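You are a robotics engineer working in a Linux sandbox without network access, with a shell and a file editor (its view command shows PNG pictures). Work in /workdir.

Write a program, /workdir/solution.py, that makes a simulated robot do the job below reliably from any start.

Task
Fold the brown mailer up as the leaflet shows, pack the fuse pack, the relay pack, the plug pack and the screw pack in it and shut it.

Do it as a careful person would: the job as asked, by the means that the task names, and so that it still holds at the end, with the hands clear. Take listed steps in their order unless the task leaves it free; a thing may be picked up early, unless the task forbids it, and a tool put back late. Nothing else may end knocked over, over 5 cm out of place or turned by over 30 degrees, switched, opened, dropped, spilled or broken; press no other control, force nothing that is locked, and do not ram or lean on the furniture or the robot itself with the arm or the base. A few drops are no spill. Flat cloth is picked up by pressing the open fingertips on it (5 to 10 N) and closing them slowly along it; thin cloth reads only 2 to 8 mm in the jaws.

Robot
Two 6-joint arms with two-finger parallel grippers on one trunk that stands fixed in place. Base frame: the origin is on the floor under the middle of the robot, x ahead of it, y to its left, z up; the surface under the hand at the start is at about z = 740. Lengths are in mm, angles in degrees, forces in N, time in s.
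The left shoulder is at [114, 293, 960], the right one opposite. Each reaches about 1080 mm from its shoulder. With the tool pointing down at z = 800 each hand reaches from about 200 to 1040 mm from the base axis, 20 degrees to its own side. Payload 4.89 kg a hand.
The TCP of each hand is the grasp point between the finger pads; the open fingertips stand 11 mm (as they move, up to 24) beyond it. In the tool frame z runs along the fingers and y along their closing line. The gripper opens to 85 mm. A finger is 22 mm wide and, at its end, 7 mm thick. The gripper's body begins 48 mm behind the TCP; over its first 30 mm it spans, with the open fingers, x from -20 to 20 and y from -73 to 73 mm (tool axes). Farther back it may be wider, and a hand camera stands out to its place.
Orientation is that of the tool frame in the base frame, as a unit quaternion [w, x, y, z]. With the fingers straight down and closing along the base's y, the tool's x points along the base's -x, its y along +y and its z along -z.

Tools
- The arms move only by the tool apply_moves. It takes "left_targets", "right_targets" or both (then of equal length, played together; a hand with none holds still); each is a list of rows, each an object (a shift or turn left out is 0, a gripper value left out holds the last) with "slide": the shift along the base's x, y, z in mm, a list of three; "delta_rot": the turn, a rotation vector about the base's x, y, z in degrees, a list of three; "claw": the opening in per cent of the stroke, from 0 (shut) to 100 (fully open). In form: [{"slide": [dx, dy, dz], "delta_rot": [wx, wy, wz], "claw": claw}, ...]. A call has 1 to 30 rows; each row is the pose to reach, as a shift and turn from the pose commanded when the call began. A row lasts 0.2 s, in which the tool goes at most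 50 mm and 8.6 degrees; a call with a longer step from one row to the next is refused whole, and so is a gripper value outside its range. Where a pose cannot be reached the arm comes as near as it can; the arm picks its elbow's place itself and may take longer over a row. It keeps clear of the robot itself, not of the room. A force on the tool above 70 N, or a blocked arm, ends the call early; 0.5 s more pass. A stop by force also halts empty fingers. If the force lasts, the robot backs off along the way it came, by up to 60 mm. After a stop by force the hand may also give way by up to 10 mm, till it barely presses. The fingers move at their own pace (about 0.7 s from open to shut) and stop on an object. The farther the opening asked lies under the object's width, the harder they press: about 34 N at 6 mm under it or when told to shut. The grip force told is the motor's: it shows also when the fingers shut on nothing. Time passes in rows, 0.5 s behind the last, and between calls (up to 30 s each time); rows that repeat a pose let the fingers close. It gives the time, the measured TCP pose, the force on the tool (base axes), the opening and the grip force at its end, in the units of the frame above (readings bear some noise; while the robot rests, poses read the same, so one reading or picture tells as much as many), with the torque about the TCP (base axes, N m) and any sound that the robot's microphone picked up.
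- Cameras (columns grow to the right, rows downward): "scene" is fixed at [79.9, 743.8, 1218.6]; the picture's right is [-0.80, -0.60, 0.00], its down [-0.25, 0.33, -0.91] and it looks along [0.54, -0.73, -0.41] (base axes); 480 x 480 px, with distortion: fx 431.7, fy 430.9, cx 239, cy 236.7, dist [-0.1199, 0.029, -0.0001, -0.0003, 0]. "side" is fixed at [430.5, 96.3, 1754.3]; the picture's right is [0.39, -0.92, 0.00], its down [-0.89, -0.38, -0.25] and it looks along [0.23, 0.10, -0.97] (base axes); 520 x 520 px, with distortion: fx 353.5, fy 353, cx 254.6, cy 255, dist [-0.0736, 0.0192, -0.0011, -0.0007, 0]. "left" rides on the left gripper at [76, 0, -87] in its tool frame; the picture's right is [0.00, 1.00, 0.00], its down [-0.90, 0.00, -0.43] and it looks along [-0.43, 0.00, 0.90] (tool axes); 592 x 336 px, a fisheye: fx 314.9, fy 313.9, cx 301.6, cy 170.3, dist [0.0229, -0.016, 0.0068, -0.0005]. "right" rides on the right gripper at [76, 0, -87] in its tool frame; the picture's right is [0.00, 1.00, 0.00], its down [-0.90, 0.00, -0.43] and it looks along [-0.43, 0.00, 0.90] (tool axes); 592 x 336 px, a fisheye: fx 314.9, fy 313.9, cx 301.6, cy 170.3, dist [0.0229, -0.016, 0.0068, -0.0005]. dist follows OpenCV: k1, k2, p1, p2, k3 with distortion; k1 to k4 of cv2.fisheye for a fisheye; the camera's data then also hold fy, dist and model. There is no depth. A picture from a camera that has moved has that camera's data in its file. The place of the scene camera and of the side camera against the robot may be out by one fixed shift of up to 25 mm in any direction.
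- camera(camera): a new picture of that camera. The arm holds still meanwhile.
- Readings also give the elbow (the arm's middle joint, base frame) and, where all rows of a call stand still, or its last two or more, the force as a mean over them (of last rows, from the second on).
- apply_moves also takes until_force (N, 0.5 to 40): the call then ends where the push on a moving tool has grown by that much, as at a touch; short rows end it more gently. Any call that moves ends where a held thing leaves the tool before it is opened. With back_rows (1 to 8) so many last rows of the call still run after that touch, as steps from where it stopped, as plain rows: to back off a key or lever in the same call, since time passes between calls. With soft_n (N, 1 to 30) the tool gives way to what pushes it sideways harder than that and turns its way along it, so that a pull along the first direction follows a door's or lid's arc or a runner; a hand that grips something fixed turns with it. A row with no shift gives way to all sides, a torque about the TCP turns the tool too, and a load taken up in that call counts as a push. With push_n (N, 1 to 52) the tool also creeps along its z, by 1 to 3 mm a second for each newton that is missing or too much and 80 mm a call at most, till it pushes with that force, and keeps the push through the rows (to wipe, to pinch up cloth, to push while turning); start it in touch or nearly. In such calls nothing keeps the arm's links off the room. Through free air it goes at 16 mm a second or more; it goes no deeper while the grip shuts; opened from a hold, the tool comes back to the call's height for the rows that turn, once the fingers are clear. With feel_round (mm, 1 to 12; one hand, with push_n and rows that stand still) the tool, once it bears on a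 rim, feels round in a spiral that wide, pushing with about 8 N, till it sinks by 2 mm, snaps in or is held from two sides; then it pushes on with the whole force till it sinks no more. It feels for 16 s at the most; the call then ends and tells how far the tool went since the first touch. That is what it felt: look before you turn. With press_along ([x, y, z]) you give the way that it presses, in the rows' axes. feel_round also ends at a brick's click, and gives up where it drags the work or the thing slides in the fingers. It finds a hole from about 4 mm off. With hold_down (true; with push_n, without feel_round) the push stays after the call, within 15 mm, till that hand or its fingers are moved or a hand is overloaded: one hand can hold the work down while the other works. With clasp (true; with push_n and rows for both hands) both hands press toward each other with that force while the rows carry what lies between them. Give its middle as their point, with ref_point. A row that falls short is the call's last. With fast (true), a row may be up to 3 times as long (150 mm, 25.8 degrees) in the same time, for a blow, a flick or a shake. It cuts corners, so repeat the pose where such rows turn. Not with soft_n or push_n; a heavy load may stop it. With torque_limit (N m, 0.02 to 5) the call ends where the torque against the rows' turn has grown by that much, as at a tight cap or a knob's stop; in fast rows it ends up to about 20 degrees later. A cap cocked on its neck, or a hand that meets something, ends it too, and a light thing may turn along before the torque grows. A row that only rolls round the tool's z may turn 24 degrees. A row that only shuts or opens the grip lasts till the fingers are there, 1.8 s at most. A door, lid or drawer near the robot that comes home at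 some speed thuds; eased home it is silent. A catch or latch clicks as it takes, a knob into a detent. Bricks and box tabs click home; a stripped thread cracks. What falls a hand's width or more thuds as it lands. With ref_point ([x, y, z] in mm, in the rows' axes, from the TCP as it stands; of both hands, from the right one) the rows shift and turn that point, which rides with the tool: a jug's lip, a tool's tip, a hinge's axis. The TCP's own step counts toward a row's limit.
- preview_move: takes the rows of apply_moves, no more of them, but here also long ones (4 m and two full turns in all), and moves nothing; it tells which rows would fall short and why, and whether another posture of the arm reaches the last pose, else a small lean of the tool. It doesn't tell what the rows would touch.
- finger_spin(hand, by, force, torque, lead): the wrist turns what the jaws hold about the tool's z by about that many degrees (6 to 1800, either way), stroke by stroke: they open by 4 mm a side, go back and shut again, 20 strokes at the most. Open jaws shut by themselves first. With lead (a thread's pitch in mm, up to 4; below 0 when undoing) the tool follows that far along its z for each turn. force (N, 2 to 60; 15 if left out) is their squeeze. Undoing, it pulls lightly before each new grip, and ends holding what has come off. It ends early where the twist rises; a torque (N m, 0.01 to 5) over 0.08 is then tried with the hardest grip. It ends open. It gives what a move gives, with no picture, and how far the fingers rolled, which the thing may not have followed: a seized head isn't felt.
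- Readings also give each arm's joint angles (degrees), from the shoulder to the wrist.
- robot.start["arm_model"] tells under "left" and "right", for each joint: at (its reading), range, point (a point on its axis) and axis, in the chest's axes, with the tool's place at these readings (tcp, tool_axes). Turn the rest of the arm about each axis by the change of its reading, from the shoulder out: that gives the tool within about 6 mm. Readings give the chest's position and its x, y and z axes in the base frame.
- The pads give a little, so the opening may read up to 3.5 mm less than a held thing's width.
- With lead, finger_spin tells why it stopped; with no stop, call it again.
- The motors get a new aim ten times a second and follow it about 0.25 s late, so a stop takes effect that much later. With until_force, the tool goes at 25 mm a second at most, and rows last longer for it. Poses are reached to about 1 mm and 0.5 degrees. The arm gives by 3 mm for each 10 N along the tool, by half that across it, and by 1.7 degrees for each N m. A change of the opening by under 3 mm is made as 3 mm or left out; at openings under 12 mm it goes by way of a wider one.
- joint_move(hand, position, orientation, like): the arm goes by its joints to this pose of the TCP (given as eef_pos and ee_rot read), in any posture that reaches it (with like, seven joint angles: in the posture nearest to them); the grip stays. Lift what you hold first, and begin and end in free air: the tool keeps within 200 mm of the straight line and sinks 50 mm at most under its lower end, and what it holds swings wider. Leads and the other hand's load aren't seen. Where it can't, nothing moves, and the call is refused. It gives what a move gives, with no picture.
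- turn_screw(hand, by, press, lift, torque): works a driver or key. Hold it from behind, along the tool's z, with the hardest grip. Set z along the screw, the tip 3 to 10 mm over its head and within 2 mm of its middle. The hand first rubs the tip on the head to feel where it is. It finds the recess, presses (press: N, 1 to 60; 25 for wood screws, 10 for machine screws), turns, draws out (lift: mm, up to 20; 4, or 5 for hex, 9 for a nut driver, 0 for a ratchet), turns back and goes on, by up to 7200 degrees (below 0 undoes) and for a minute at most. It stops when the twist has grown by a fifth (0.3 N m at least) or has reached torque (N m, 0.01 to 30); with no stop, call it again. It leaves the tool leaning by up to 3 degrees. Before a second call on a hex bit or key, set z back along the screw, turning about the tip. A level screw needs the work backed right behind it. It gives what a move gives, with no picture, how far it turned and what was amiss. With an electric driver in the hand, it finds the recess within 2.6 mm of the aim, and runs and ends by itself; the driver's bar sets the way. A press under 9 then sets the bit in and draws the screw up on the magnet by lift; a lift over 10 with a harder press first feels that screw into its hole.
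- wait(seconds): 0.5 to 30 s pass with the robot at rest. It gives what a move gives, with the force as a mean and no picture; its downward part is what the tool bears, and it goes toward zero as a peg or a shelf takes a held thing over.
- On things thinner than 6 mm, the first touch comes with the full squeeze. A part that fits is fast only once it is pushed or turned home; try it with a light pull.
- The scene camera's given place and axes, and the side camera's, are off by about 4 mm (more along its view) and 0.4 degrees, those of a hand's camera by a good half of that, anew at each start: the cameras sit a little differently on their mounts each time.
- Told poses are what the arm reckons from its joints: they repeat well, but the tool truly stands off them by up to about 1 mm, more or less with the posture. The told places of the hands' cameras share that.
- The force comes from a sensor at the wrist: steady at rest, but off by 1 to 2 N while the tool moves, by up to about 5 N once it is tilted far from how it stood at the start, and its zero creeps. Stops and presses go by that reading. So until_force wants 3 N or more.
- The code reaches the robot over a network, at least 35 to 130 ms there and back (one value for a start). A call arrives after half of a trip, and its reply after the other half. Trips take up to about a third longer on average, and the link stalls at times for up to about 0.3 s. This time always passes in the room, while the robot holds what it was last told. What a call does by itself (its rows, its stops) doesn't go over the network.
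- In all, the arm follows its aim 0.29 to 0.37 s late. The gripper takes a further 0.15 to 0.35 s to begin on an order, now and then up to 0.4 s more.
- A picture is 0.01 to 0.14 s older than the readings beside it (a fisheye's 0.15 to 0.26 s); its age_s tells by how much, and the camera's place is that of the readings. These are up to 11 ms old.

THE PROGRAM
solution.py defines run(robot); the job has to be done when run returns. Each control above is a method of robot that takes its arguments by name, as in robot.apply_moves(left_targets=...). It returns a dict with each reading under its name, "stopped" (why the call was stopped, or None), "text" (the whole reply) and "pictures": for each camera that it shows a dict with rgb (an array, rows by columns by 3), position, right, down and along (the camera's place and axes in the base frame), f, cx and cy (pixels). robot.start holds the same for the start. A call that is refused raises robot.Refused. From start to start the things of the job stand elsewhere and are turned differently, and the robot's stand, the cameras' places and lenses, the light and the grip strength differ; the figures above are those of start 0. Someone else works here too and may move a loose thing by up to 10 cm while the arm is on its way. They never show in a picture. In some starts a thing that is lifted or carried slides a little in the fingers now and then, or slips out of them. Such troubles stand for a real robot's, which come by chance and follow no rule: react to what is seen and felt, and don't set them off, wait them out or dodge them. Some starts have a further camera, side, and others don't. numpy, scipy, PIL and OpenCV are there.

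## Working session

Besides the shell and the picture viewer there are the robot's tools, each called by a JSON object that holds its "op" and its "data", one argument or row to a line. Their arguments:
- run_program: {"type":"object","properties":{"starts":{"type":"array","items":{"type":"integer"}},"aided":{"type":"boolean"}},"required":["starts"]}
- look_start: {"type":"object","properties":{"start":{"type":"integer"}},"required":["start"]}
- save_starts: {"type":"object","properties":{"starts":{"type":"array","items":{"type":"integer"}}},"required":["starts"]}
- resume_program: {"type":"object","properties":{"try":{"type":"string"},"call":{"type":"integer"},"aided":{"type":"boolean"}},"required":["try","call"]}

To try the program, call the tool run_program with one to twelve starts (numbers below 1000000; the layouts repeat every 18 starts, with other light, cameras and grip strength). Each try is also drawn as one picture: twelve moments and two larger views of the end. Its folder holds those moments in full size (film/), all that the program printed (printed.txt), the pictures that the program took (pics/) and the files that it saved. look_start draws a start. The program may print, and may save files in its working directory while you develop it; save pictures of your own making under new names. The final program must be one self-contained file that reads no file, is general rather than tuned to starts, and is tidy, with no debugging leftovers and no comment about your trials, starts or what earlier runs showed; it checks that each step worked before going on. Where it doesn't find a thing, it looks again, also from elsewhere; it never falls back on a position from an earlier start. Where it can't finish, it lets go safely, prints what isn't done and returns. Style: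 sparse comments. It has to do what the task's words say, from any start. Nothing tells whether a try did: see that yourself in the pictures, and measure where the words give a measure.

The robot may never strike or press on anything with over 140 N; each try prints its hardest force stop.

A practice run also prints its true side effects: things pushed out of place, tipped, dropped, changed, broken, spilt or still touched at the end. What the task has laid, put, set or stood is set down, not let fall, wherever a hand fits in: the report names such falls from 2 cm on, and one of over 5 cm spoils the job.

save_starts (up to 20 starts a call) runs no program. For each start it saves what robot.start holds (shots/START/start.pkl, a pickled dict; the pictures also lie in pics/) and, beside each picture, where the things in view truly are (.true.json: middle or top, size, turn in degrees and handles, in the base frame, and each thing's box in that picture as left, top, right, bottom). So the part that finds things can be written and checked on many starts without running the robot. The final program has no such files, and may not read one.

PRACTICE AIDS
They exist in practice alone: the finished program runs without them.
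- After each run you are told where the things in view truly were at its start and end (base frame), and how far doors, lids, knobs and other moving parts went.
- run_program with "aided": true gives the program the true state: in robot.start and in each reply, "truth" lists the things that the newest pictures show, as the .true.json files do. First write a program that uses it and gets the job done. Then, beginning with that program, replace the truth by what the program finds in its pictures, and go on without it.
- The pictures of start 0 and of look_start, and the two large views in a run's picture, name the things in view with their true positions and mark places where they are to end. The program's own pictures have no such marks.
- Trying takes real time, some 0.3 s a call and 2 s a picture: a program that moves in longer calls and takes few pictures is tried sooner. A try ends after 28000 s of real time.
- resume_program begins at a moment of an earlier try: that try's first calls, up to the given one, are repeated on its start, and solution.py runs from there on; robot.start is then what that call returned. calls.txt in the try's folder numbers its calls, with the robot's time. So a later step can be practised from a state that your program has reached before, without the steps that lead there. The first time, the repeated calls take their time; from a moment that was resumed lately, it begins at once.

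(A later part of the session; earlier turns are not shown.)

```bash
cd /workdir && cat dev/see.py dev/job.py
```

```text
def gripper_parts(gap):
    t, h = tip_len(gap), gap / 2
    box = lambda xs, ys, zs: [(x, y, z) for x in xs for y in ys for z in zs]
    parts = []
    for f in (-1, 1):
        parts.append(box((-11, 11), (f * h, f * (h + 13)), (t - 45, t)))
        parts.append(box((-20, 20), (f * h, f * (h + 32)), (t - 40, t - 58)) + box((-20, 20), (0, f * 70), (-62, -86)))
    return [np.array(p, float) for p in parts + [box((-55, 45), (-45, 45), (-75, -300)), box((40, 100), (-15, 15), (-80, -120))]]

class View:
    """One picture of a hand camera. fix: the camera's true shift and turn on its mount."""

    def __init__(self, pic, hand, grippers, fix):
        self.hand, self.pic, self.fix = hand, pic, fix
        self.place = np.array(pic['position'], float)
        self.axes = np.column_stack([pic['right'], pic['down'], pic['along']]).astype(float)
        rgb = cv2.GaussianBlur(np.asarray(pic['rgb'], np.float32), (0, 0), .6)
        self.size = rgb.shape[:2]
        self.hue, self.sat, self.val = cv2.split(cv2.cvtColor(rgb / 255, cv2.COLOR_RGB2HSV))
        self.warm = (rgb[..., 0] - rgb[..., 2]) / (rgb.sum(-1) + 30)
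        self.rgb = rgb
        self.card = (self.warm > .04) & (self.hue > 18) & (self.hue < 70) & (self.val > .15)
        hidden = np.zeros(self.size, np.uint8)
        for h, (p, R, gap) in grippers.items():
            for part in gripper_parts(gap)[:4 if h == hand else None]:
                part = ((part[:, None] * 3 + part) / 4).reshape(-1, 3) @ R.T + p
                part = part[(part - self.place) @ self.axes[:, 2] > 5]
                if len(part) > 2:
                    cv2.fillConvexPoly(hidden, cv2.convexHull(self.project(part).round().astype(np.int32)), 1)
        self.seen = cv2.dilate(hidden, np.ones((11, 11), np.uint8)) == 0

    def pose(self):
        return self.place + self.axes @ self.fix[:3], self.axes @ turned(self.fix[3:])

    def project(self, points):
        place, axes = self.pose()
        x, y, z = np.moveaxis((points - place) @ axes, -1, 0)
        r = np.hypot(x, y) + 1e-9
        t = np.minimum(np.arctan2(r, z), 1.5)
        k = t * np.polyval([*self.pic['dist'][3::-1], 1], t * t) / r
        return np.stack([x * k * self.pic['f'] + self.pic['cx'], y * k * self.pic['fy'] + self.pic['cy']], -1)

    def on_plane(self, pixels, z):
        K = np.array([[self.pic['f'], 0, self.pic['cx']], [0, self.pic['fy'], self.pic['cy']], [0, 0, 1.]])
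        flat = cv2.fisheye.undistortPoints(np.asarray(pixels, float).reshape(-1, 1, 2), K, np.array(self.pic['dist'][:4], float))[:, 0]
        place, axes = self.pose()
        rays = np.c_[flat, np.ones(len(flat))] @ axes.T
        return place + rays * ((z - place[2]) / np.minimum(rays[:, 2], -1e-3))[:, None]

    def sample(self, image, pixels, outside=0):
        at = np.asarray(pixels, np.float32)
        return cv2.remap(image.astype(np.float32), at[..., 0], at[..., 1], cv2.INTER_LINEAR, borderValue=outside)

def _rims():
    out = {}
    for name, (*_, outline) in DIE.items():
        points, ways = [], []
        for a, b in zip(np.array(outline, float), np.roll(outline, -1, 0)):
            n = int(np.ceil(np.linalg.norm(b - a) / 5))
            points += [V(*(a + (b - a) * (k + .5) / n), MID) for k in range(n)]
            ways += [V(*unit(b - a), 0)] * n
        out[name] = np.array(points), np.array(ways)
    return out

RIMS = _rims()
RIM_ENDS = np.cumsum([len(p) for p, _ in RIMS.values()])[:-1]

def rim(B, angles):
    """Points along all panel edges in the base frame, with the edges' directions and the panels' normals."""
    parts = [(RIMS[n][0] @ R.T + t, RIMS[n][1] @ R.T, np.tile(R[:, 2], (len(RIMS[n][0]), 1))) for n, (R, t) in placements(angles).items()]
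    points, ways, normals = (np.vstack(x) @ B.M.T for x in zip(*parts))
    return points + B.o, ways, normals

def silhouette(size, points, normals, project):
    mask = np.zeros(size, np.uint8)
    for face in (-MID, 0, MID):
        for outline in np.split(np.round(project(points + face * normals) * 8).astype(np.int32), RIM_ENDS):
            cv2.fillPoly(mask, [outline], 1, shift=3)
    return mask

def search_mailer(views, B, angles, yaws, cell=5):
    """The place and yaw at which the mailer's shadow on the table best matches the card that is seen."""
    xs, ys, half = np.arange(-100, 1500, cell), np.arange(-900, 900, cell), 400 // cell
    grid = np.stack([*np.meshgrid(xs, ys), np.full((len(ys), len(xs)), B.o[2])], -1)
    evidence = [v.sample((v.card * 2. - 1) * v.seen, v.project(grid)) for v in views]
    best = (-np.inf, B)
    for yaw in yaws:
        points, _, normals = rim(Frame(B.o, yaw), angles)
        score = 0
        for v, seen in zip(views, evidence):
            eye = v.pose()[0]
            shadow = lambda P: (eye + (P - eye) * ((eye[2] - B.o[2]) / np.maximum(eye[2] - P[:, 2:], 40)) - B.o)[:, :2] / cell + half
            shape = silhouette((2 * half + 1,) * 2, points, normals, shadow)
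            score = score + cv2.matchTemplate(seen, 2. * shape.astype(np.float32) - cv2.dilate(shape, np.ones((7, 7), np.uint8)), cv2.TM_CCORR)
        j, i = np.unravel_index(score.argmax(), score.shape)
        if score[j, i] > best[0]:
            best = (score[j, i], Frame((xs[i + half], ys[j + half], B.o[2]), yaw))
    return best[1]

def mismatch(views, B, angles):
    """The share of the mailer's expected area in which the pictures disagree."""
    points, _, normals = rim(B, angles)
    wrong = area = 0
    for v in views:
        shape = silhouette(v.size, points, normals, v.project) > 0
        wrong += np.count_nonzero(shape & ~v.card & v.seen) - np.count_nonzero(shape & v.card & v.seen)
        area += np.count_nonzero(v.card & v.seen)
    return 1 + wrong / max(area, 1)

def edge_matches(v, B, angles, reach):
    """Rim points on the silhouette, each with its face, its outward direction and the edge seen nearest to it."""
    points, ways, normals = rim(B, angles)
    shape = silhouette(v.size, points, normals, v.project)
    mid = v.project(points)
    way = v.project(points + ways) - mid
    long = np.linalg.norm(way, axis=1)
    across = way[:, ::-1] * (1, -1) / (long[:, None] + 1e-9)
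    index = np.tile(np.arange(len(points)), 2)
    across = np.vstack([across, -across])
    face = MID * np.sign(((v.project(points + normals) - mid)[index] * across).sum(1))
    start = v.project(points[index] + face[:, None] * normals[index])
    line = lambda ts: start[:, None] + across[:, None] * np.asarray(ts)[:, None]
    keep = (v.sample(shape, line([2, 4, 7])) < .5).all(1) & (v.sample(shape, line([-.7]))[:, 0] > .5) & (long[index] > .15)
    keep &= (v.sample(v.seen, line([-4, 0, 4])) > .9).all(1)
    index, across, face, start = index[keep], across[keep], face[keep], start[keep]
    if not len(index):
        return index, face, across, start, 0
    ts = np.arange(-reach - 3, reach + 3.1, .5)
    warm, card = v.sample(v.warm, line(ts)), v.sample(v.card, line(ts))
    drop = np.where((card[:, :-12] > .5) & (card[:, 12:] < .5), warm[:, 3:-9] - warm[:, 9:-3], 0)
    k = (drop * (1 - .4 * abs(ts[6:-6]) / reach)).argmax(1)
    rows = np.arange(len(k))[:, None]
    near = k[:, None] + np.arange(13)
    fall = np.maximum(-np.diff(warm[rows, near], axis=1), 0) ** 2
    shift = (fall * (ts[near][:, 1:] - .25)).sum(1) / (fall.sum(1) + 1e-12)
    found = drop[rows[:, 0], k] > .03
    return index[found], face[found], across[found], (start + across * shift[:, None])[found], len(index)

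def fit_mailer(views, B, angles, free=(), calibrate=False, slack=6):
    """Refine the mailer's place, the free angles and, if asked, the camera mounts on the silhouette's edges.
    Returns the frame, the angles, the share of the silhouette that fits and the place's spread in mm."""
    fixes = list({v.hand: v.fix for v in views}.values()) if calibrate else []
    x = np.r_[B.o[:2], B.yaw, 0, [angles.get(n, 0) for n in free], np.ravel(fixes)]
    prior = x.copy()
    sigma = np.r_[slack, slack, slack / 2, .4, [8] * len(free), [2.5, 2.5, 2.5, .25, .25, .25] * len(fixes)]
    def state(x):
        for k, fix in enumerate(fixes):
            fix[:] = x[4 + len(free) + 6 * k:][:6]
        return Frame((*x[:2], B.o[2]), x[2]), {**angles, **dict(zip(free, x[4:]))}
    for reach in (16, 12, 8, 5, 3, 3):
        matches = [edge_matches(v, *state(x), reach) for v in views]
        def misses(x):
            points, _, normals = rim(*state(x))
            return np.concatenate([((v.project(points[i] + face[:, None] * normals[i]) - at) * across).sum(1) + x[3]
                                   for v, (i, face, across, at, _) in zip(views, matches)])
        r = misses(x)
        J = np.column_stack([(misses(x + d) - r) / .05 for d in np.eye(len(x)) * .05])
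        move = np.zeros(len(x))
        for _ in range(4):
            weight = .3 / (1 + ((r + J @ move) / (reach / 4)) ** 2) ** 2
            H = J.T @ (J * weight[:, None]) + np.diag(sigma ** -2)
            move = -np.linalg.solve(H, J.T @ (weight * r) + (x - prior) / sigma ** 2)
        x = x + move
    r = misses(x)
    spread = np.sqrt(np.diag(np.linalg.inv(H)))
    share = np.count_nonzero(abs(r) < 1.5) / max(1, sum(m[4] for m in matches))
    INFO.update(r=r, x=x, spread=spread, matches=matches)
    return *state(x), share, np.linalg.norm(spread[:3] * (1, 1, 2))

class Pack:
    """A pack as seen: middle, yaw of its longer level side, and its size along that, across it and upward."""

    def __init__(self, name, place, yaw, size, miss):
        self.name, self.place, self.yaw, self.size, self.miss = name, place, yaw, size, miss

def pack_blobs(v, name, mailer):
    low, high = PACKS[name][2]
    mask = ((v.hue - low) % 360 < high - low) & (v.sat > .3) & (v.val > .12)
    if name == 'screw':
        card = (mailer > 0) & v.card & v.seen
        usual = np.median(v.warm[card]) if card.any() else .13
        mask &= (cv2.dilate(mailer, np.ones((9, 9), np.uint8)) == 0) | (v.warm > usual + .07) & (v.hue > 46)
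    mask = cv2.morphologyEx(mask.astype(np.uint8), cv2.MORPH_CLOSE, np.ones((5, 5), np.uint8))
    for contour in cv2.findContours(mask, cv2.RETR_EXTERNAL, cv2.CHAIN_APPROX_NONE)[0]:
        hull = cv2.convexHull(contour)
        whole = v.sample(v.seen, contour.transpose(1, 0, 2) + .01).mean() > .97 and (contour > 0).all()
        if cv2.contourArea(hull) > 120 and whole:
            yield hull[:, 0].astype(float)

def find_pack(views, name, B, angles, levels=(0,)):
    """The best match of a block, lying on any face at one of the levels, with a patch of the pack's colour."""
    length, width, _ = PACKS[name]
    ways = np.array([(cos(a), sin(a)) for a in range(0, 360, 10)])
    cube = np.array([(x, y, z) for x in (-.5, .5) for y in (-.5, .5) for z in (-.5, .5)])
    lies = {(length, width, PACK_HEIGHT): 1, (length, PACK_HEIGHT, width): 1.6, (width, PACK_HEIGHT, length): 1.8}
    points, _, normals = rim(B, angles)
    best = None
    for v in views:
        for hull in pack_blobs(v, name, silhouette(v.size, points, normals, v.project)):
            extent = (hull @ ways.T).max(0) + .3
            for level in levels:
                flat = v.on_plane(hull, B.o[2] + level + PACK_HEIGHT / 2)
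                middle, sides, turn = cv2.minAreaRect(flat[:, :2].astype(np.float32))
                if not (35 < max(sides) < 130 and 250 < middle[0] < 1150 and abs(middle[1]) < 750):
                    continue
                pixel = np.linalg.norm(flat.mean(0) - v.place) / v.pic['f']
                for size, doubt in lies.items():
                    z = B.o[2] + level + size[2] / 2
                    misses = lambda x: (v.project(cube * size @ Rz(x[2]).T + V(*x[:2], z)) @ ways.T).max(0) - extent + x[3]
                    fit = min((least_squares(misses, [*middle, turn + t, 0], bounds=([-np.inf] * 3 + [-1.2], [np.inf] * 3 + [1.2]), max_nfev=15) for t in (0, 90)), key=lambda f: f.cost)
                    miss = (np.sqrt(np.mean(fit.fun ** 2)) + .3) * pixel * doubt
                    if miss < 3.5 and (best is None or miss < best.miss):
                        best = Pack(name, V(*fit.x[:2], z), fit.x[2], size, miss)
    return best

def find_limits(views, B):
    """The x of the table's front edge and of the leaflet's foot, each None if it is not seen."""
    cell = 4
    xs, ys = np.arange(200, 1300, cell), np.arange(-480, 480, cell)
    grid = np.stack([*np.meshgrid(xs, ys), np.full((len(ys), len(xs)), B.o[2])], -1)
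    points, _, normals = rim(B, {})
    steps, feet = [], []
    for v in views:
        pixels = v.project(grid)
        mailer = cv2.dilate(silhouette(v.size, points, normals, v.project), np.ones((11, 11), np.uint8)) > 0
        free = v.sample(v.seen & ~mailer, pixels) > .9
        colour = np.log(v.sample(v.rgb, pixels) + 20)
        step = np.linalg.norm(colour[:, 4:] - colour[:, :-4], axis=-1) + 2 * abs(np.diff(colour[:, 4:] - colour[:, :-4], axis=-1)).sum(-1)
        steps.append(np.where(free[:, 4:] & free[:, :-4], step, np.nan))
        table = np.median(v.val[v.seen & ~mailer])
        white = (v.sample((v.val > min(.92, table * 1.3)) & (v.sat < .17), pixels) > .5) & free & (xs > B.P(0, 80, 0)[0])
        joined = cv2.morphologyEx(white.astype(np.uint8), cv2.MORPH_CLOSE, np.ones((5, 5), np.uint8))
        feet += [xs[x] for x, _, w, h, area in cv2.connectedComponentsWithStats(joined)[2][1:] if h * cell > 120 and area * cell ** 2 > 5000]
    steps = np.vstack(steps)
    strength = [np.median(c[c >= 0]) if np.count_nonzero(c >= 0) > 80 and x < B.P(0, 55, 0)[0] else 0 for x, c in zip(xs[2:], steps.T)]
    INFO.update(strength=np.array(strength), feet=feet)
    edges = [k for k in range(3, len(strength) - 3) if strength[k] > .3 and strength[k] == max(strength[k - 3:k + 4])]
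    return xs[2 + edges[-1]] if edges else None, min(feet, default=None)
INFO = {}

PIVOT = V(0, 45, 0)
CAGE_PLAY = 2.5
OUTLINE = np.vstack([points for points, _ in RIMS.values()])


class Bench:
    """What is known of the things on the table, and the means to look at them and to handle the packs."""

    def __init__(self, robot):
        self.A = Arms(robot)
        self.fix = {h: np.zeros(6) for h in HANDS}
        self.B = Frame((650, 0, TABLE_GUESS), -90)
        self.angles = {}
        self.packs = {}
        self.edge = self.foot = self.carried = None

    def snap(self, *hands):
        A = self.A
        A.last = A.robot.wait(seconds=.5)
        grippers = {h: (A.pos(h), A.rot(h), A.gap(h)) for h in HANDS}
        return [View(A.robot.camera(camera=h)['pictures'][h], h, grippers, self.fix[h]) for h in hands]

    def rise(self, hands, height):
        A = self.A
        ways = {h: [above((A.p[h], None, None), self.B.o[2] + height)] for h in hands if A.p[h][2] < self.B.o[2] + height - 5}
        if ways:
            A.move(ways)

    def views_from(self, plan, x=0, y=0):
        views = []
        for (ahead, out), distance, turn, tilt in plan:
            self.A.move({h: [eye_pose((x + ahead, y + s * out, self.B.o[2]), distance, s * turn, tilt)] for h, s in zip(HANDS, (1, -1))})
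            views += self.snap(*HANDS)
        return views

    def locate(self, views, yaws=None, **options):
        """Fit the mailer where it is believed to be and, failing that, search the table for it."""
        angles = self.angles
        for search in (False, True)[yaws is not None:]:
            B = search_mailer(views, self.B, angles, self.B.yaw + np.arange(-50, 51, 5) if yaws is None else yaws) if search else self.B
            B, found, share, spread = fit_mailer(views, B, angles, **options)
            self.note(f'fit search={search} share {share:.2f} spread {spread:.1f}', B, found)
            if share > .6 and spread < 2:
                self.B, self.angles = B, found
                return True
        return False

    def survey(self):
        """Find the blank, the packs, the table's front edge and the leaflet, and gauge the table's height."""
        views = []
        for plan in (SURVEY, WIDER_SURVEY):
            views += self.views_from(plan)
            if self.locate(views, range(-180, 180, 5), calibrate=True):
                self.packs = {name: find_pack(views, name, self.B, {}) for name in PACKS}
                self.edge, self.foot = find_limits(views, self.B)
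                if all(self.packs.values()) and self.edge and self.foot:
                    break
        else:
            raise Stuck('the blank, a pack, the leaflet or the edge of the table was not found')
        self.note(f'limits {self.edge} {self.foot}')
        middle = self.B.P(0, 60, 0)
        h = HANDS[int(middle[1] < 0)]
        self.A.follow(h, [at(Frame(middle, -90), (0, 0, z), UPRIGHT) for z in (120, 22)], hold=1)
        if not self.touch(h, -UP, 40):
            raise Stuck('the table was not felt')
        self.B.o[2] = self.A.tips(h)[2] - CARD
        self.note(f'table {self.B.o[2]:.1f}')
        self.stand_by(h)

    def touch(self, h, way, reach, force=5, **options):
        return self.A.go(h, self.A.p[h] + way * reach, until_force=force, step=2.5, **options)

    def stand_by(self, *hands):
        self.rise(hands, 200)
        self.A.move({h: [(V(560, 330 if h == 'left' else -330, self.B.o[2] + 240), DOWN, None)] for h in hands})

    def hunt(self, name):
        """Look over the whole table for a pack that is not where it was."""
        for plan in (SURVEY, WIDER_SURVEY):
            self.rise(HANDS, 260)
            views = self.views_from(plan)
            pack = find_pack(views, name, self.B, self.angles)
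            if pack:
                self.packs[name] = pack
                self.stand_by(*HANDS)
                return
        raise Stuck(f'the {name} pack was not found')

    def grasp(self, name):
        """Take a pack by its width, looking again on the way down. Returns the hand."""
        A = self.A
        for _ in range(6):
            pack = self.packs[name]
            h = HANDS[int(pack.place[1] < self.B.o[1])]
            self.rise([h], 110)
            for height, leeway in ((120, 25), (34, 6)):
                yaw = wrap(pack.yaw, 180)
                pose = pack_pose(pack.place, yaw, pack.size[2], pack.size[1] + 18)
                A.follow(h, [shifted(pose, UP * height)])
                seen = find_pack(self.snap(h), name, self.B, self.angles)
                self.note(f'{name} at {height}', seen)
                if not seen:
                    break
                moved = np.linalg.norm(seen.place - pack.place) + abs(wrap(seen.yaw - pack.yaw, 180))
                pack = self.packs[name] = seen
                if moved > leeway:
                    break
            else:
                pack.yaw = yaw + wrap(pack.yaw - yaw, 180)
                pose = pack_pose(pack.place, pack.yaw, pack.size[2], pack.size[1] + 18)
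                A.follow(h, [shifted(pose, UP * 22)])
                if not A.follow(h, [pose], until_force=8, step=5):
                    A.go(h, gap=pack.size[1] - 8)
                    self.note('grasped')
                    if abs(A.gap(h) - pack.size[1] + 1) < 4:
                        self.carried = h
                        return h
                A.go(h, gap=pack.size[1] + 20)
            if not seen:
                self.hunt(name)
        raise Stuck(f'the {name} pack could not be grasped')

    def carry(self, h, pack, way):
        try:
            self.A.follow(h, way, step=30, carrying=True)
            if self.A.gap(h) < pack.size[1] - 5:
                raise Slipped('a pack slipped out of the fingers')
        except Slipped:
            self.carried = None
            raise

    def set_down(self, h, width):
        """Lower the held pack till it bears, and let it go. Returns the TCP's height at that."""
        A = self.A
        self.touch(h, -UP, 32, 6)
        height = A.pos(h)[2]
        A.go(h, gap=width + 6)
        self.carried = None
        return height

    def route(self, B, goal):
        """The next stroke toward the goal, clear of the leaflet: frames of the blank, and each hand's notch.
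        The hands change notches where the line between them points at the robot."""
        turn = wrap(goal.yaw - B.yaw)
        last = abs(turn) <= 95
        yaws = steps(B.yaw, B.yaw + turn + (np.clip(turn, -CAGE_PLAY, CAGE_PLAY) if last else -np.sign(turn) * 90), 4)
        notch = dict(zip(HANDS, (-1, 1) if sin(yaws.mean()) < 0 else (1, -1)))
        if abs(sin(B.yaw)) < .4 and max(np.linalg.norm(stretch(h, B.P(NOTCH * (s, 1, 1)))) for h, s in notch.items()) > 950:
            notch, yaws, last = {h: -s for h, s in notch.items()}, yaws[:1], False
        start, end = B.P(PIVOT), goal.P(PIVOT)
        x = min(end[0], self.foot - 14 - max(((OUTLINE - PIVOT) @ Rz(a)[0]).max() for a in yaws))
        spots = [V(x, end[1] - (NOTCH - PIVOT)[1] * cos(a), end[2]) for a in yaws]
        line = lambda a, b: np.linspace(a, b, int(np.linalg.norm(b - a) / 10) + 2)
        corner = V(min(start[0], x), *start[1:])
        way = [(p, B.yaw) for p in [*line(start, corner), *line(corner, spots[0])]] + list(zip(spots, yaws))
        way += [(p, yaws[-1]) for p in line(spots[-1], end)] if last else []
        return [Frame(p - Rz(a) @ PIVOT, a) for p, a in way], notch

    def work_place(self):
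        """Where the arms can reach every crease: ahead of the robot, the lid away from it."""
        x = min(np.clip(self.edge + WALL_V + 10, 615, 635), self.foot - FLAP_V - FLAP_LEN - 20)
        if x < self.edge + 40:
            raise Stuck('there is no room to fold between the edge of the table and the leaflet')
        return Frame((x, -5, self.B.o[2]), -90)

    def make_room(self, goal):
        """Move the packs out of the blank's way and the hands' way."""
        frames = [self.B]
        for _ in range(3):
            frames += self.route(frames[-1], goal)[0]
        swept = np.vstack([OUTLINE[::3] @ F.M.T + F.o for F in frames])[:, :2]
        def in_way(p, margin=0):
            u, v, _ = goal.inv(p)
            return abs(u) < 300 + margin and v < 190 + margin or np.linalg.norm(swept - p[:2], axis=1).min() < 58 + margin
        for _ in range(10):
            pack = min((p for p in self.packs.values() if in_way(p.place)), key=lambda p: -abs(p.place[1]), default=None)
            if not pack:
                return
            h = self.grasp(pack.name)
            pack = self.packs[pack.name]
            others = [p.place for p in self.packs.values() if p is not pack]
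            spots = [V(x, y, pack.place[2]) for x in range(max(self.edge + 70, 480), 830, 20) for y in range(-490, 491, 20)]
            spots = [p for p in spots if not in_way(p, 25) and min(np.linalg.norm(p - q) for q in others) > 105]
            spot = min(spots, key=lambda p: np.linalg.norm(p - pack.place))
            end = pack_pose(spot, 0, pack.size[2], 0)[:2] + (None,)
            try:
                self.carry(h, pack, [(self.A.p[h] + UP * 26, None, None), shifted(end, UP * 26), shifted(end, UP * 12)])
                self.set_down(h, pack.size[1] + 10)
                pack.place, pack.yaw = spot, 0
            except Slipped:
                self.A.go(h, gap=STROKE)
                self.hunt(pack.name)
            self.rise([h], 120)
            self.note('parked')
            if abs(self.A.p[h][1]) < 300:
                self.stand_by(h)
        raise Stuck('the packs could not be moved aside')

    def slide_blank(self, frames, notch):
        """Cage the blank between two fingertips that stand in its notches, and take it along."""
        A, B = self.A, self.B
        self.rise(HANDS, 120)
        A.move({h: [notch_pose(B, h, s, 130, 40), notch_pose(B, h, s, 70, 20)] for h, s in notch.items()})
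        if not self.locate(self.snap(*HANDS)) or np.linalg.norm(self.B.o - B.o) + 2 * abs(self.B.yaw - B.yaw) > 12:
            return
        B = self.B
        A.move({h: [notch_pose(B, h, s, 5, 16)] for h, s in notch.items()}, hold=1)
        z = {}
        for h in HANDS:
            aim = A.pos(h)[2] - 5
            z[h] = (A.pos(h)[2] - aim if self.touch(h, -UP, 9) else 0) - 1.3
        self.note(f'caging {V(*z.values())}')
        A.move({h: [notch_pose(B, h, s, z[h], 16)] + [notch_pose(F, h, s, z[h]) for F in [B] + frames[1:]] for h, s in notch.items()}, step=11)
        self.B = frames[-1]
        self.note('slid')
        A.move({h: [notch_pose(self.B, h, s, z[h], 8), notch_pose(self.B, h, s, 120, 30)] for h, s in notch.items()})

    def bring_blank(self):
        for _ in range(8):
            goal = self.work_place()
            self.make_room(goal)
            x, y, _ = self.B.o - goal.o
            if abs(x) < 9 and abs(y) < 15 and abs(wrap(self.B.yaw - goal.yaw)) < 3:
                if self.locate(self.views_from(CLOSE_SURVEY, *goal.o[:2]), calibrate=True) and np.linalg.norm(self.B.o - goal.o) < 40:
                    self.B = Frame(self.B.o, wrap(self.B.yaw))
                    return
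                continue
            self.slide_blank(*self.route(self.B, goal))
            self.stand_by(*HANDS)
            if not self.locate(self.views_from(CLOSE_SURVEY[:1], *goal.o[:2])) and not self.locate(self.views_from(SURVEY), range(-180, 180, 5)):
                raise Stuck('the blank was lost from sight')
        raise Stuck('the blank could not be brought before the robot')
```

```bash
cd /workdir && cat dev/dbg.py dev/e7.py dev/e8.py dev/mk.sh dev/L dev/off.sh dev/mock.py dev/o3.py; ls runs | tail -20
```

```text
import pickle, time as _time
np.set_printoptions(precision=1, suppress=True, linewidth=200)
def log(*a):
    with open('log.txt', 'a') as f: print(*a, file=f)
def short(n):
    w = n[13:].split()
    if w[0] in ('left', 'right'):
        return {'front ear': 'fear', 'back ear': 'bear', 'outer wall': 'outer', 'wall top': 'top', 'inner wall': 'inner', 'lid wing': 'wing'}[' '.join(w[1:])] + w[0][0].upper()
    return {'front': 'front', 'back': 'back', 'lid': 'lid', 'tuck': 'flap'}[w[0]]
class Spy:
    def __init__(s, robot):
        s.r, s.start, s.Refused, s.n, s.T, s.t = robot, robot.start, robot.Refused, 0, {}, 0
        s.keep(robot.start)
    def keep(s, r):
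        s.t = r.get('t', s.t)
        for t in r.get('truth') or []: s.T[t['name']] = t
        return r
    def __getattr__(s, name):
        def call(**k):
            s.n += 1; r = s.keep(getattr(s.r, name)(**k))
            if r.get('stopped') and 'until_force' not in k: log('   STOP', s.n, r['stopped'][:150])
            return r
        return call
SEEN = {}
def note(self, tag, B=None, angles=None):
    A = self.A; T = A.robot.T; s = ''; m = T.get('brown mailer')
    true = {short(n): t['now'] for n, t in T.items() if 'now' in t}
    if isinstance(B, Pack):
        q = T.get(B.name + ' pack')
        s += f" h{B.size[2]} m{B.miss:.1f} " + (f"err {B.place - q['centre']} {wrap(B.yaw - q['yaw'], 180):.0f}" if q else f'{B.place}')
    elif B is not None:
        s += f" err {(B.o - m['centre']) @ B.M + (0, 0, 1.3)} {wrap(B.yaw - m['yaw']):.1f}" if m else f' at {B.o} {B.yaw:.1f}'
        s += ''.join(f" {n}={a:.0f}" + (f"/{true[n]:.0f}" if n in true else '') for n, a in angles.items() if abs(a - SEEN.get('a' + n, 0)) >= 2 and not SEEN.update({'a' + n: a}) or abs(a - true.get(n, a)) > 4)
    else:
        B = self.B
        s += ''.join(f" {n}={a:.0f}" for n, a in sorted(true.items()) if abs(a - SEEN.get(n, 0)) >= 2 and not SEEN.update({n: a}))
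        if m:
            d = B.inv(V(*m['centre']))
            if np.abs(d[:2]).max() > 1.6 or abs(wrap(m['yaw'] - B.yaw)) > 1 or m['tilt'] > 1: s += f" | box {d} {wrap(m['yaw'] - B.yaw):.0f} t{m['tilt']}"
        for h in HANDS:
            tip = A.tips(h)
            if np.abs(tip - SEEN.get(h, 0)).max() > 1.5: SEEN[h] = tip; s += f" | {h[0]} {B.inv(tip).round().astype(int)} F{(B.M.T @ A.force(h)).round().astype(int)} g{A.gap(h):.0f}"
        if A.heard != SEEN.get('heard', ''): s += ' ' + A.heard[len(SEEN.get('heard', '')):]; SEEN['heard'] = A.heard
    log(f"[{A.robot.n + BASE[0]} {A.robot.t:.0f}s]", tag, s)
    if isinstance(A.robot, Spy): pickle.dump({k: v for k, v in self.__dict__.items() if k != 'A'} | dict(B=(self.B.o, self.B.yaw), packs={n: p and p.__dict__ for n, p in self.packs.items()}, cmd=(A.p, A.R)), open(f'st{A.robot.n + BASE[0]:03d}.pkl', 'wb'))
Bench.note = note
BASE = [0]
def restore(J, run, call):
    st = pickle.load(open(f'/workdir/runs/{run}/st{call:03d}.pkl', 'rb')); BASE[0] = call
    J.A.p, J.A.R = st.pop('cmd'); J.__dict__.update(st); J.B = Frame(*st['B']); J.packs = {n: p and Pack(**p) for n, p in st['packs'].items()}
def run(robot):
    J = Folder(Spy(robot)); first = 0
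    try:
        J.survey(); J.bring_blank(); J.note('end')
        for k, f in list(enumerate(J.plan()))[first:]: J.note(f'--- step {k}'); f()
    except Stuck as e:
        log('STUCK', repr(e))
def run(robot):
    J = Folder(Spy(robot)); A = J.A; restore(J, '042_start3', 150); B = J.B; s = -1; h = 'left'
    def say(t):
        T = {short(n): t['now'] for n, t in A.robot.T.items() if 'now' in t}; m = A.robot.T['brown mailer']
        log(t, *[f'{n}={T.get(n, 0):.1f}' for n in ('outerL', 'topL', 'innerL', 'fearL', 'bearL', 'front', 'back')], B.inv(V(*m['centre'])), m['tilt'], B.inv(A.tips(h)), B.M.T @ A.force(h), A.gap(h), A.last[h + '_gripper_force'], A.heard)
    pose = lambda *k: roll_pose(B, s, *k)
    say('start')
    for z in (3, 6, 9, 12, 15, 18):
        A.go(h, pose(90, 180)[0] - UP * z, step=3, hold=1); say(f'drag {z}')
    if 'click' not in A.heard:
        for d in (1.5, -1.5, 3, -3):
            A.go(h, pose(90, 180)[0] - UP * 18, Rz(d) @ pose(90, 180)[1], hold=1); say(f'yaw {d}')
        for d in (1.5, -1.5, 3, -3):
            A.go(h, pose(90, 180)[0] - UP * 18 + B.M @ V(0, d, 0), pose(90, 180)[1], hold=1); say(f'v {d}')
        for d in (2, -2, 4, -4):
            A.go(h, pose(90, 180)[0] - UP * 18 + B.M @ V(d, 0, 0), pose(90, 180)[1], hold=1); say(f'u {d}')
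#!/bin/bash
cd /workdir; cat dev/base.py "$@" > solution.py
#!/bin/bash
# show logs of the last run call (all of its starts), or of the run named
n=${1:-$(ls /workdir/runs | tail -1 | cut -c1-3)}
for d in /workdir/runs/$n*; do echo "== $d"; cat $d/log.txt; done
#!/bin/bash
cd /workdir; cat dev/base.py dev/model.py dev/geo.py "$@" > /tmp/off.py; python3 /tmp/off.py
import sys
def m2q(R):
    q = Rotation.from_matrix(R).as_quat(); return [q[3], q[0], q[1], q[2]]
class Mock:
    def __init__(s, n=3):
        s.start = pickle.load(open(f'/workdir/shots/{n}/start.pkl', 'rb')); s.st = dict(s.start); s.path = []; s.qs = {}; s.t = 0
        s.cmd = {h: [np.array(s.st[h + '_eef_pos']), Rotation.from_quat(np.roll(s.st[h + '_ee_rot'], -1)).as_matrix(), 85.2] for h in HANDS}
    def reply(s, stopped=None):
        r = dict(s.st, stopped=stopped, text='', t=s.t)
        for h, (p, R, g) in s.cmd.items():
            r[h + '_eef_pos'] = list(p); r[h + '_ee_rot'] = m2q(R); r[h + '_finger_gap'] = g
        return r
    def apply_moves(s, left_targets=None, right_targets=None, **kw):
        base = {h: list(v) for h, v in s.cmd.items()}
        rows = dict(left=left_targets, right=right_targets); n = len(left_targets or right_targets)
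        if 'until_force' in kw: n = max(1, int(n * .6))
        for i in range(n):
            for h in HANDS:
                if rows[h]:
                    w = rows[h][i]
                    s.cmd[h] = [base[h][0] + w['slide'], turned(w['delta_rot']) @ base[h][1], w['claw'] * .852 if 'claw' in w else s.cmd[h][2]]
            s.path.append({h: tuple(v) for h, v in s.cmd.items()})
        s.t += .2 * n + .7
        return s.reply('touch' if 'until_force' in kw else None)
    def wait(s, seconds): s.t += seconds; return s.reply()
    def flush(s, tag, B, ang=None, lim=8, skip=(), quiet=False):
        el = {h: 999 for h in HANDS}; q5 = {h: [] for h in HANDS}; q7 = {h: [] for h in HANDS}; q6 = {h: [] for h in HANDS}; aa = g = 999; low = 999; cl = {}; err = 0; prev = getattr(s, 'prev', None); em = 0; far = 0
        for k, w in enumerate(s.path):
            key = [np.r_[w[h][0], w[h][1].ravel()].round(2).tolist() for h in HANDS]
            if key == prev: continue
            out = []
            for i, h in enumerate(HANDS):
                s.qs[h], e = ik(h, w[h][0], w[h][1], s.qs.get(h)); q = s.qs[h]; err = max(err, e); out.append(arm(h, q))
                el[h] = min(el[h], q[3]); em = max(em, q[3]); q5[h].append(q[4]); q6[h].append(q[5]); q7[h].append(q[6]); low = min(low, (out[-1][:, 2] - out[-1][:, 3]).min() - 740)
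                far = max(far, (out[-1][:, 0] + out[-1][:, 3]).max() - B.o[0])
                if ang is not None and (prev is None or key[i] != prev[i]):
                    for n, v in clear(B, w[h], ang, lim).items():
                        n = h[0] + '.' + n.replace('+', '').replace('-', '')
                        if not any(re.search(x, n) for x in skip): cl[n] = min(cl.get(n, 99), v)
            prev = key
            aa = min(aa, (np.linalg.norm(out[0][:, None, :3] - out[1][None, :, :3], axis=-1) - out[0][:, None, 3] - out[1][None, :, 3]).min())
            if np.linalg.norm(w['left'][0] - w['right'][0]) < 260 and k % 2 == 0: g = min(g, gg(B, w['left'], w['right'])[0])
        s.prev = prev
        rng = lambda v: f'{min(v):.0f}..{max(v):.0f}' if v else ''
        if s.path and quiet:
            w = [f'el {min(el.values()):.0f}'] * bool(min(el.values()) < 25) + [f'em {em:.0f}'] * bool(em > 140) + [f'aa {aa:.0f}'] * bool(aa < 30) + [f'gg {g}'] * bool(g < 15) + [f'low {low:.0f}'] * bool(low < 25) + [f'ERR {err:.0f}'] * bool(err > .5) + [f"far {far:.0f}"] * bool(far > 270)
            w += [f'q7 {rng(q7[h])}' for h in HANDS if q7[h] and np.abs(q7[h]).max() > 165] + [f'q5 {rng(q5[h])}' for h in HANDS if q5[h] and (max(q5[h]) > 235 or min(q5[h]) < 20)] + [f'q6 {rng(q6[h])}' for h in HANDS if q6[h] and (max(q6[h]) > 165 or min(q6[h]) < 15)]
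            if w or cl: print(f'{s.t:.0f}s {tag}:', *w, fmt(cl))
        elif s.path: print(f"{s.t:.0f}s {tag}: el {el['left']:.0f}/{el['right']:.0f}<{em:.0f} q5 {rng(q5['left'])}/{rng(q5['right'])} q6 {rng(q6['left'])}/{rng(q6['right'])} q7 {rng(q7['left'])}/{rng(q7['right'])} aa {aa:.0f} gg {g} low {low:.0f}", f'ERR {err:.0f}' if err > .5 else '', fmt(cl))
        s.path = []
def log(*a): print(*a)
import os
def stepname():
    f = sys._getframe(2)
    while f.f_code.co_name in ('look', 'locate', 'scoop', 'overbend', 'set_down', 'carry'): f = f.f_back
    return f.f_code.co_name
CHECK = {('set_back_wall', 'entry'), ('hold_floor', 'held'), ('roll_side', 'entry'), ('hold_wall', 'held'), ('stow', 'over'), ('stow', 'stowed'), ('break_flap', 'pinched'), ('shut_lid', 'entry'), ('set_front_wall', 'edge'), ('raise_side', 'edge'), ('set_ears', 'ear 90'), ('set_wing', 'wing 90')}
def note(self, tag, *a):
    n = stepname(); chk = tag == 'look' or (n, tag) in CHECK or (n, tag.split()[0]) in CHECK
    self.A.robot.flush(n + ' ' + tag, self.B, self.angles if chk and CL else None, quiet=True, skip=('(pad|back):floor',))
def locate(self, views, **k): self.note('look'); return True
def grasp(self, name):
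    p = self.packs[name]; h = HANDS[int(p.place[1] < 0)]; self.A.follow(h, [pack_pose(p.place, p.yaw, 17, p.size[1])]); self.A.robot.path.clear(); return h
Bench.note = note; Bench.locate = locate; Bench.snap = lambda *a: []; Bench.grasp = grasp; find_pack = lambda *a: None
for x, y, yaw in eval(os.environ.get('AT', '[(635, -10, -90)]')):
    CL = not os.environ.get('AT'); print('---', x, y, yaw)
    r = Mock(); J = Folder(r); J.B = Frame((x, y, 740), yaw); J.views_from(CLOSE_SURVEY, x, y); r.path.clear()
    J.packs = {n: Pack(n, V(650, 350 * s, 748), 40 * s, (*PACKS[n][:2], 17), 0) for n, s in zip(PACKS, (1, 1, -1, -1))}
    for f in J.plan(): f()
032_start3
033_start3
034_start3
035_start3
036_start0
036_start11
036_start12
036_start16
036_start2
036_start9
037_start3
038_start17
038_start2
039_start17
040_start17
041_start12
041_start8
042_start3
043_start3
044_start3
```

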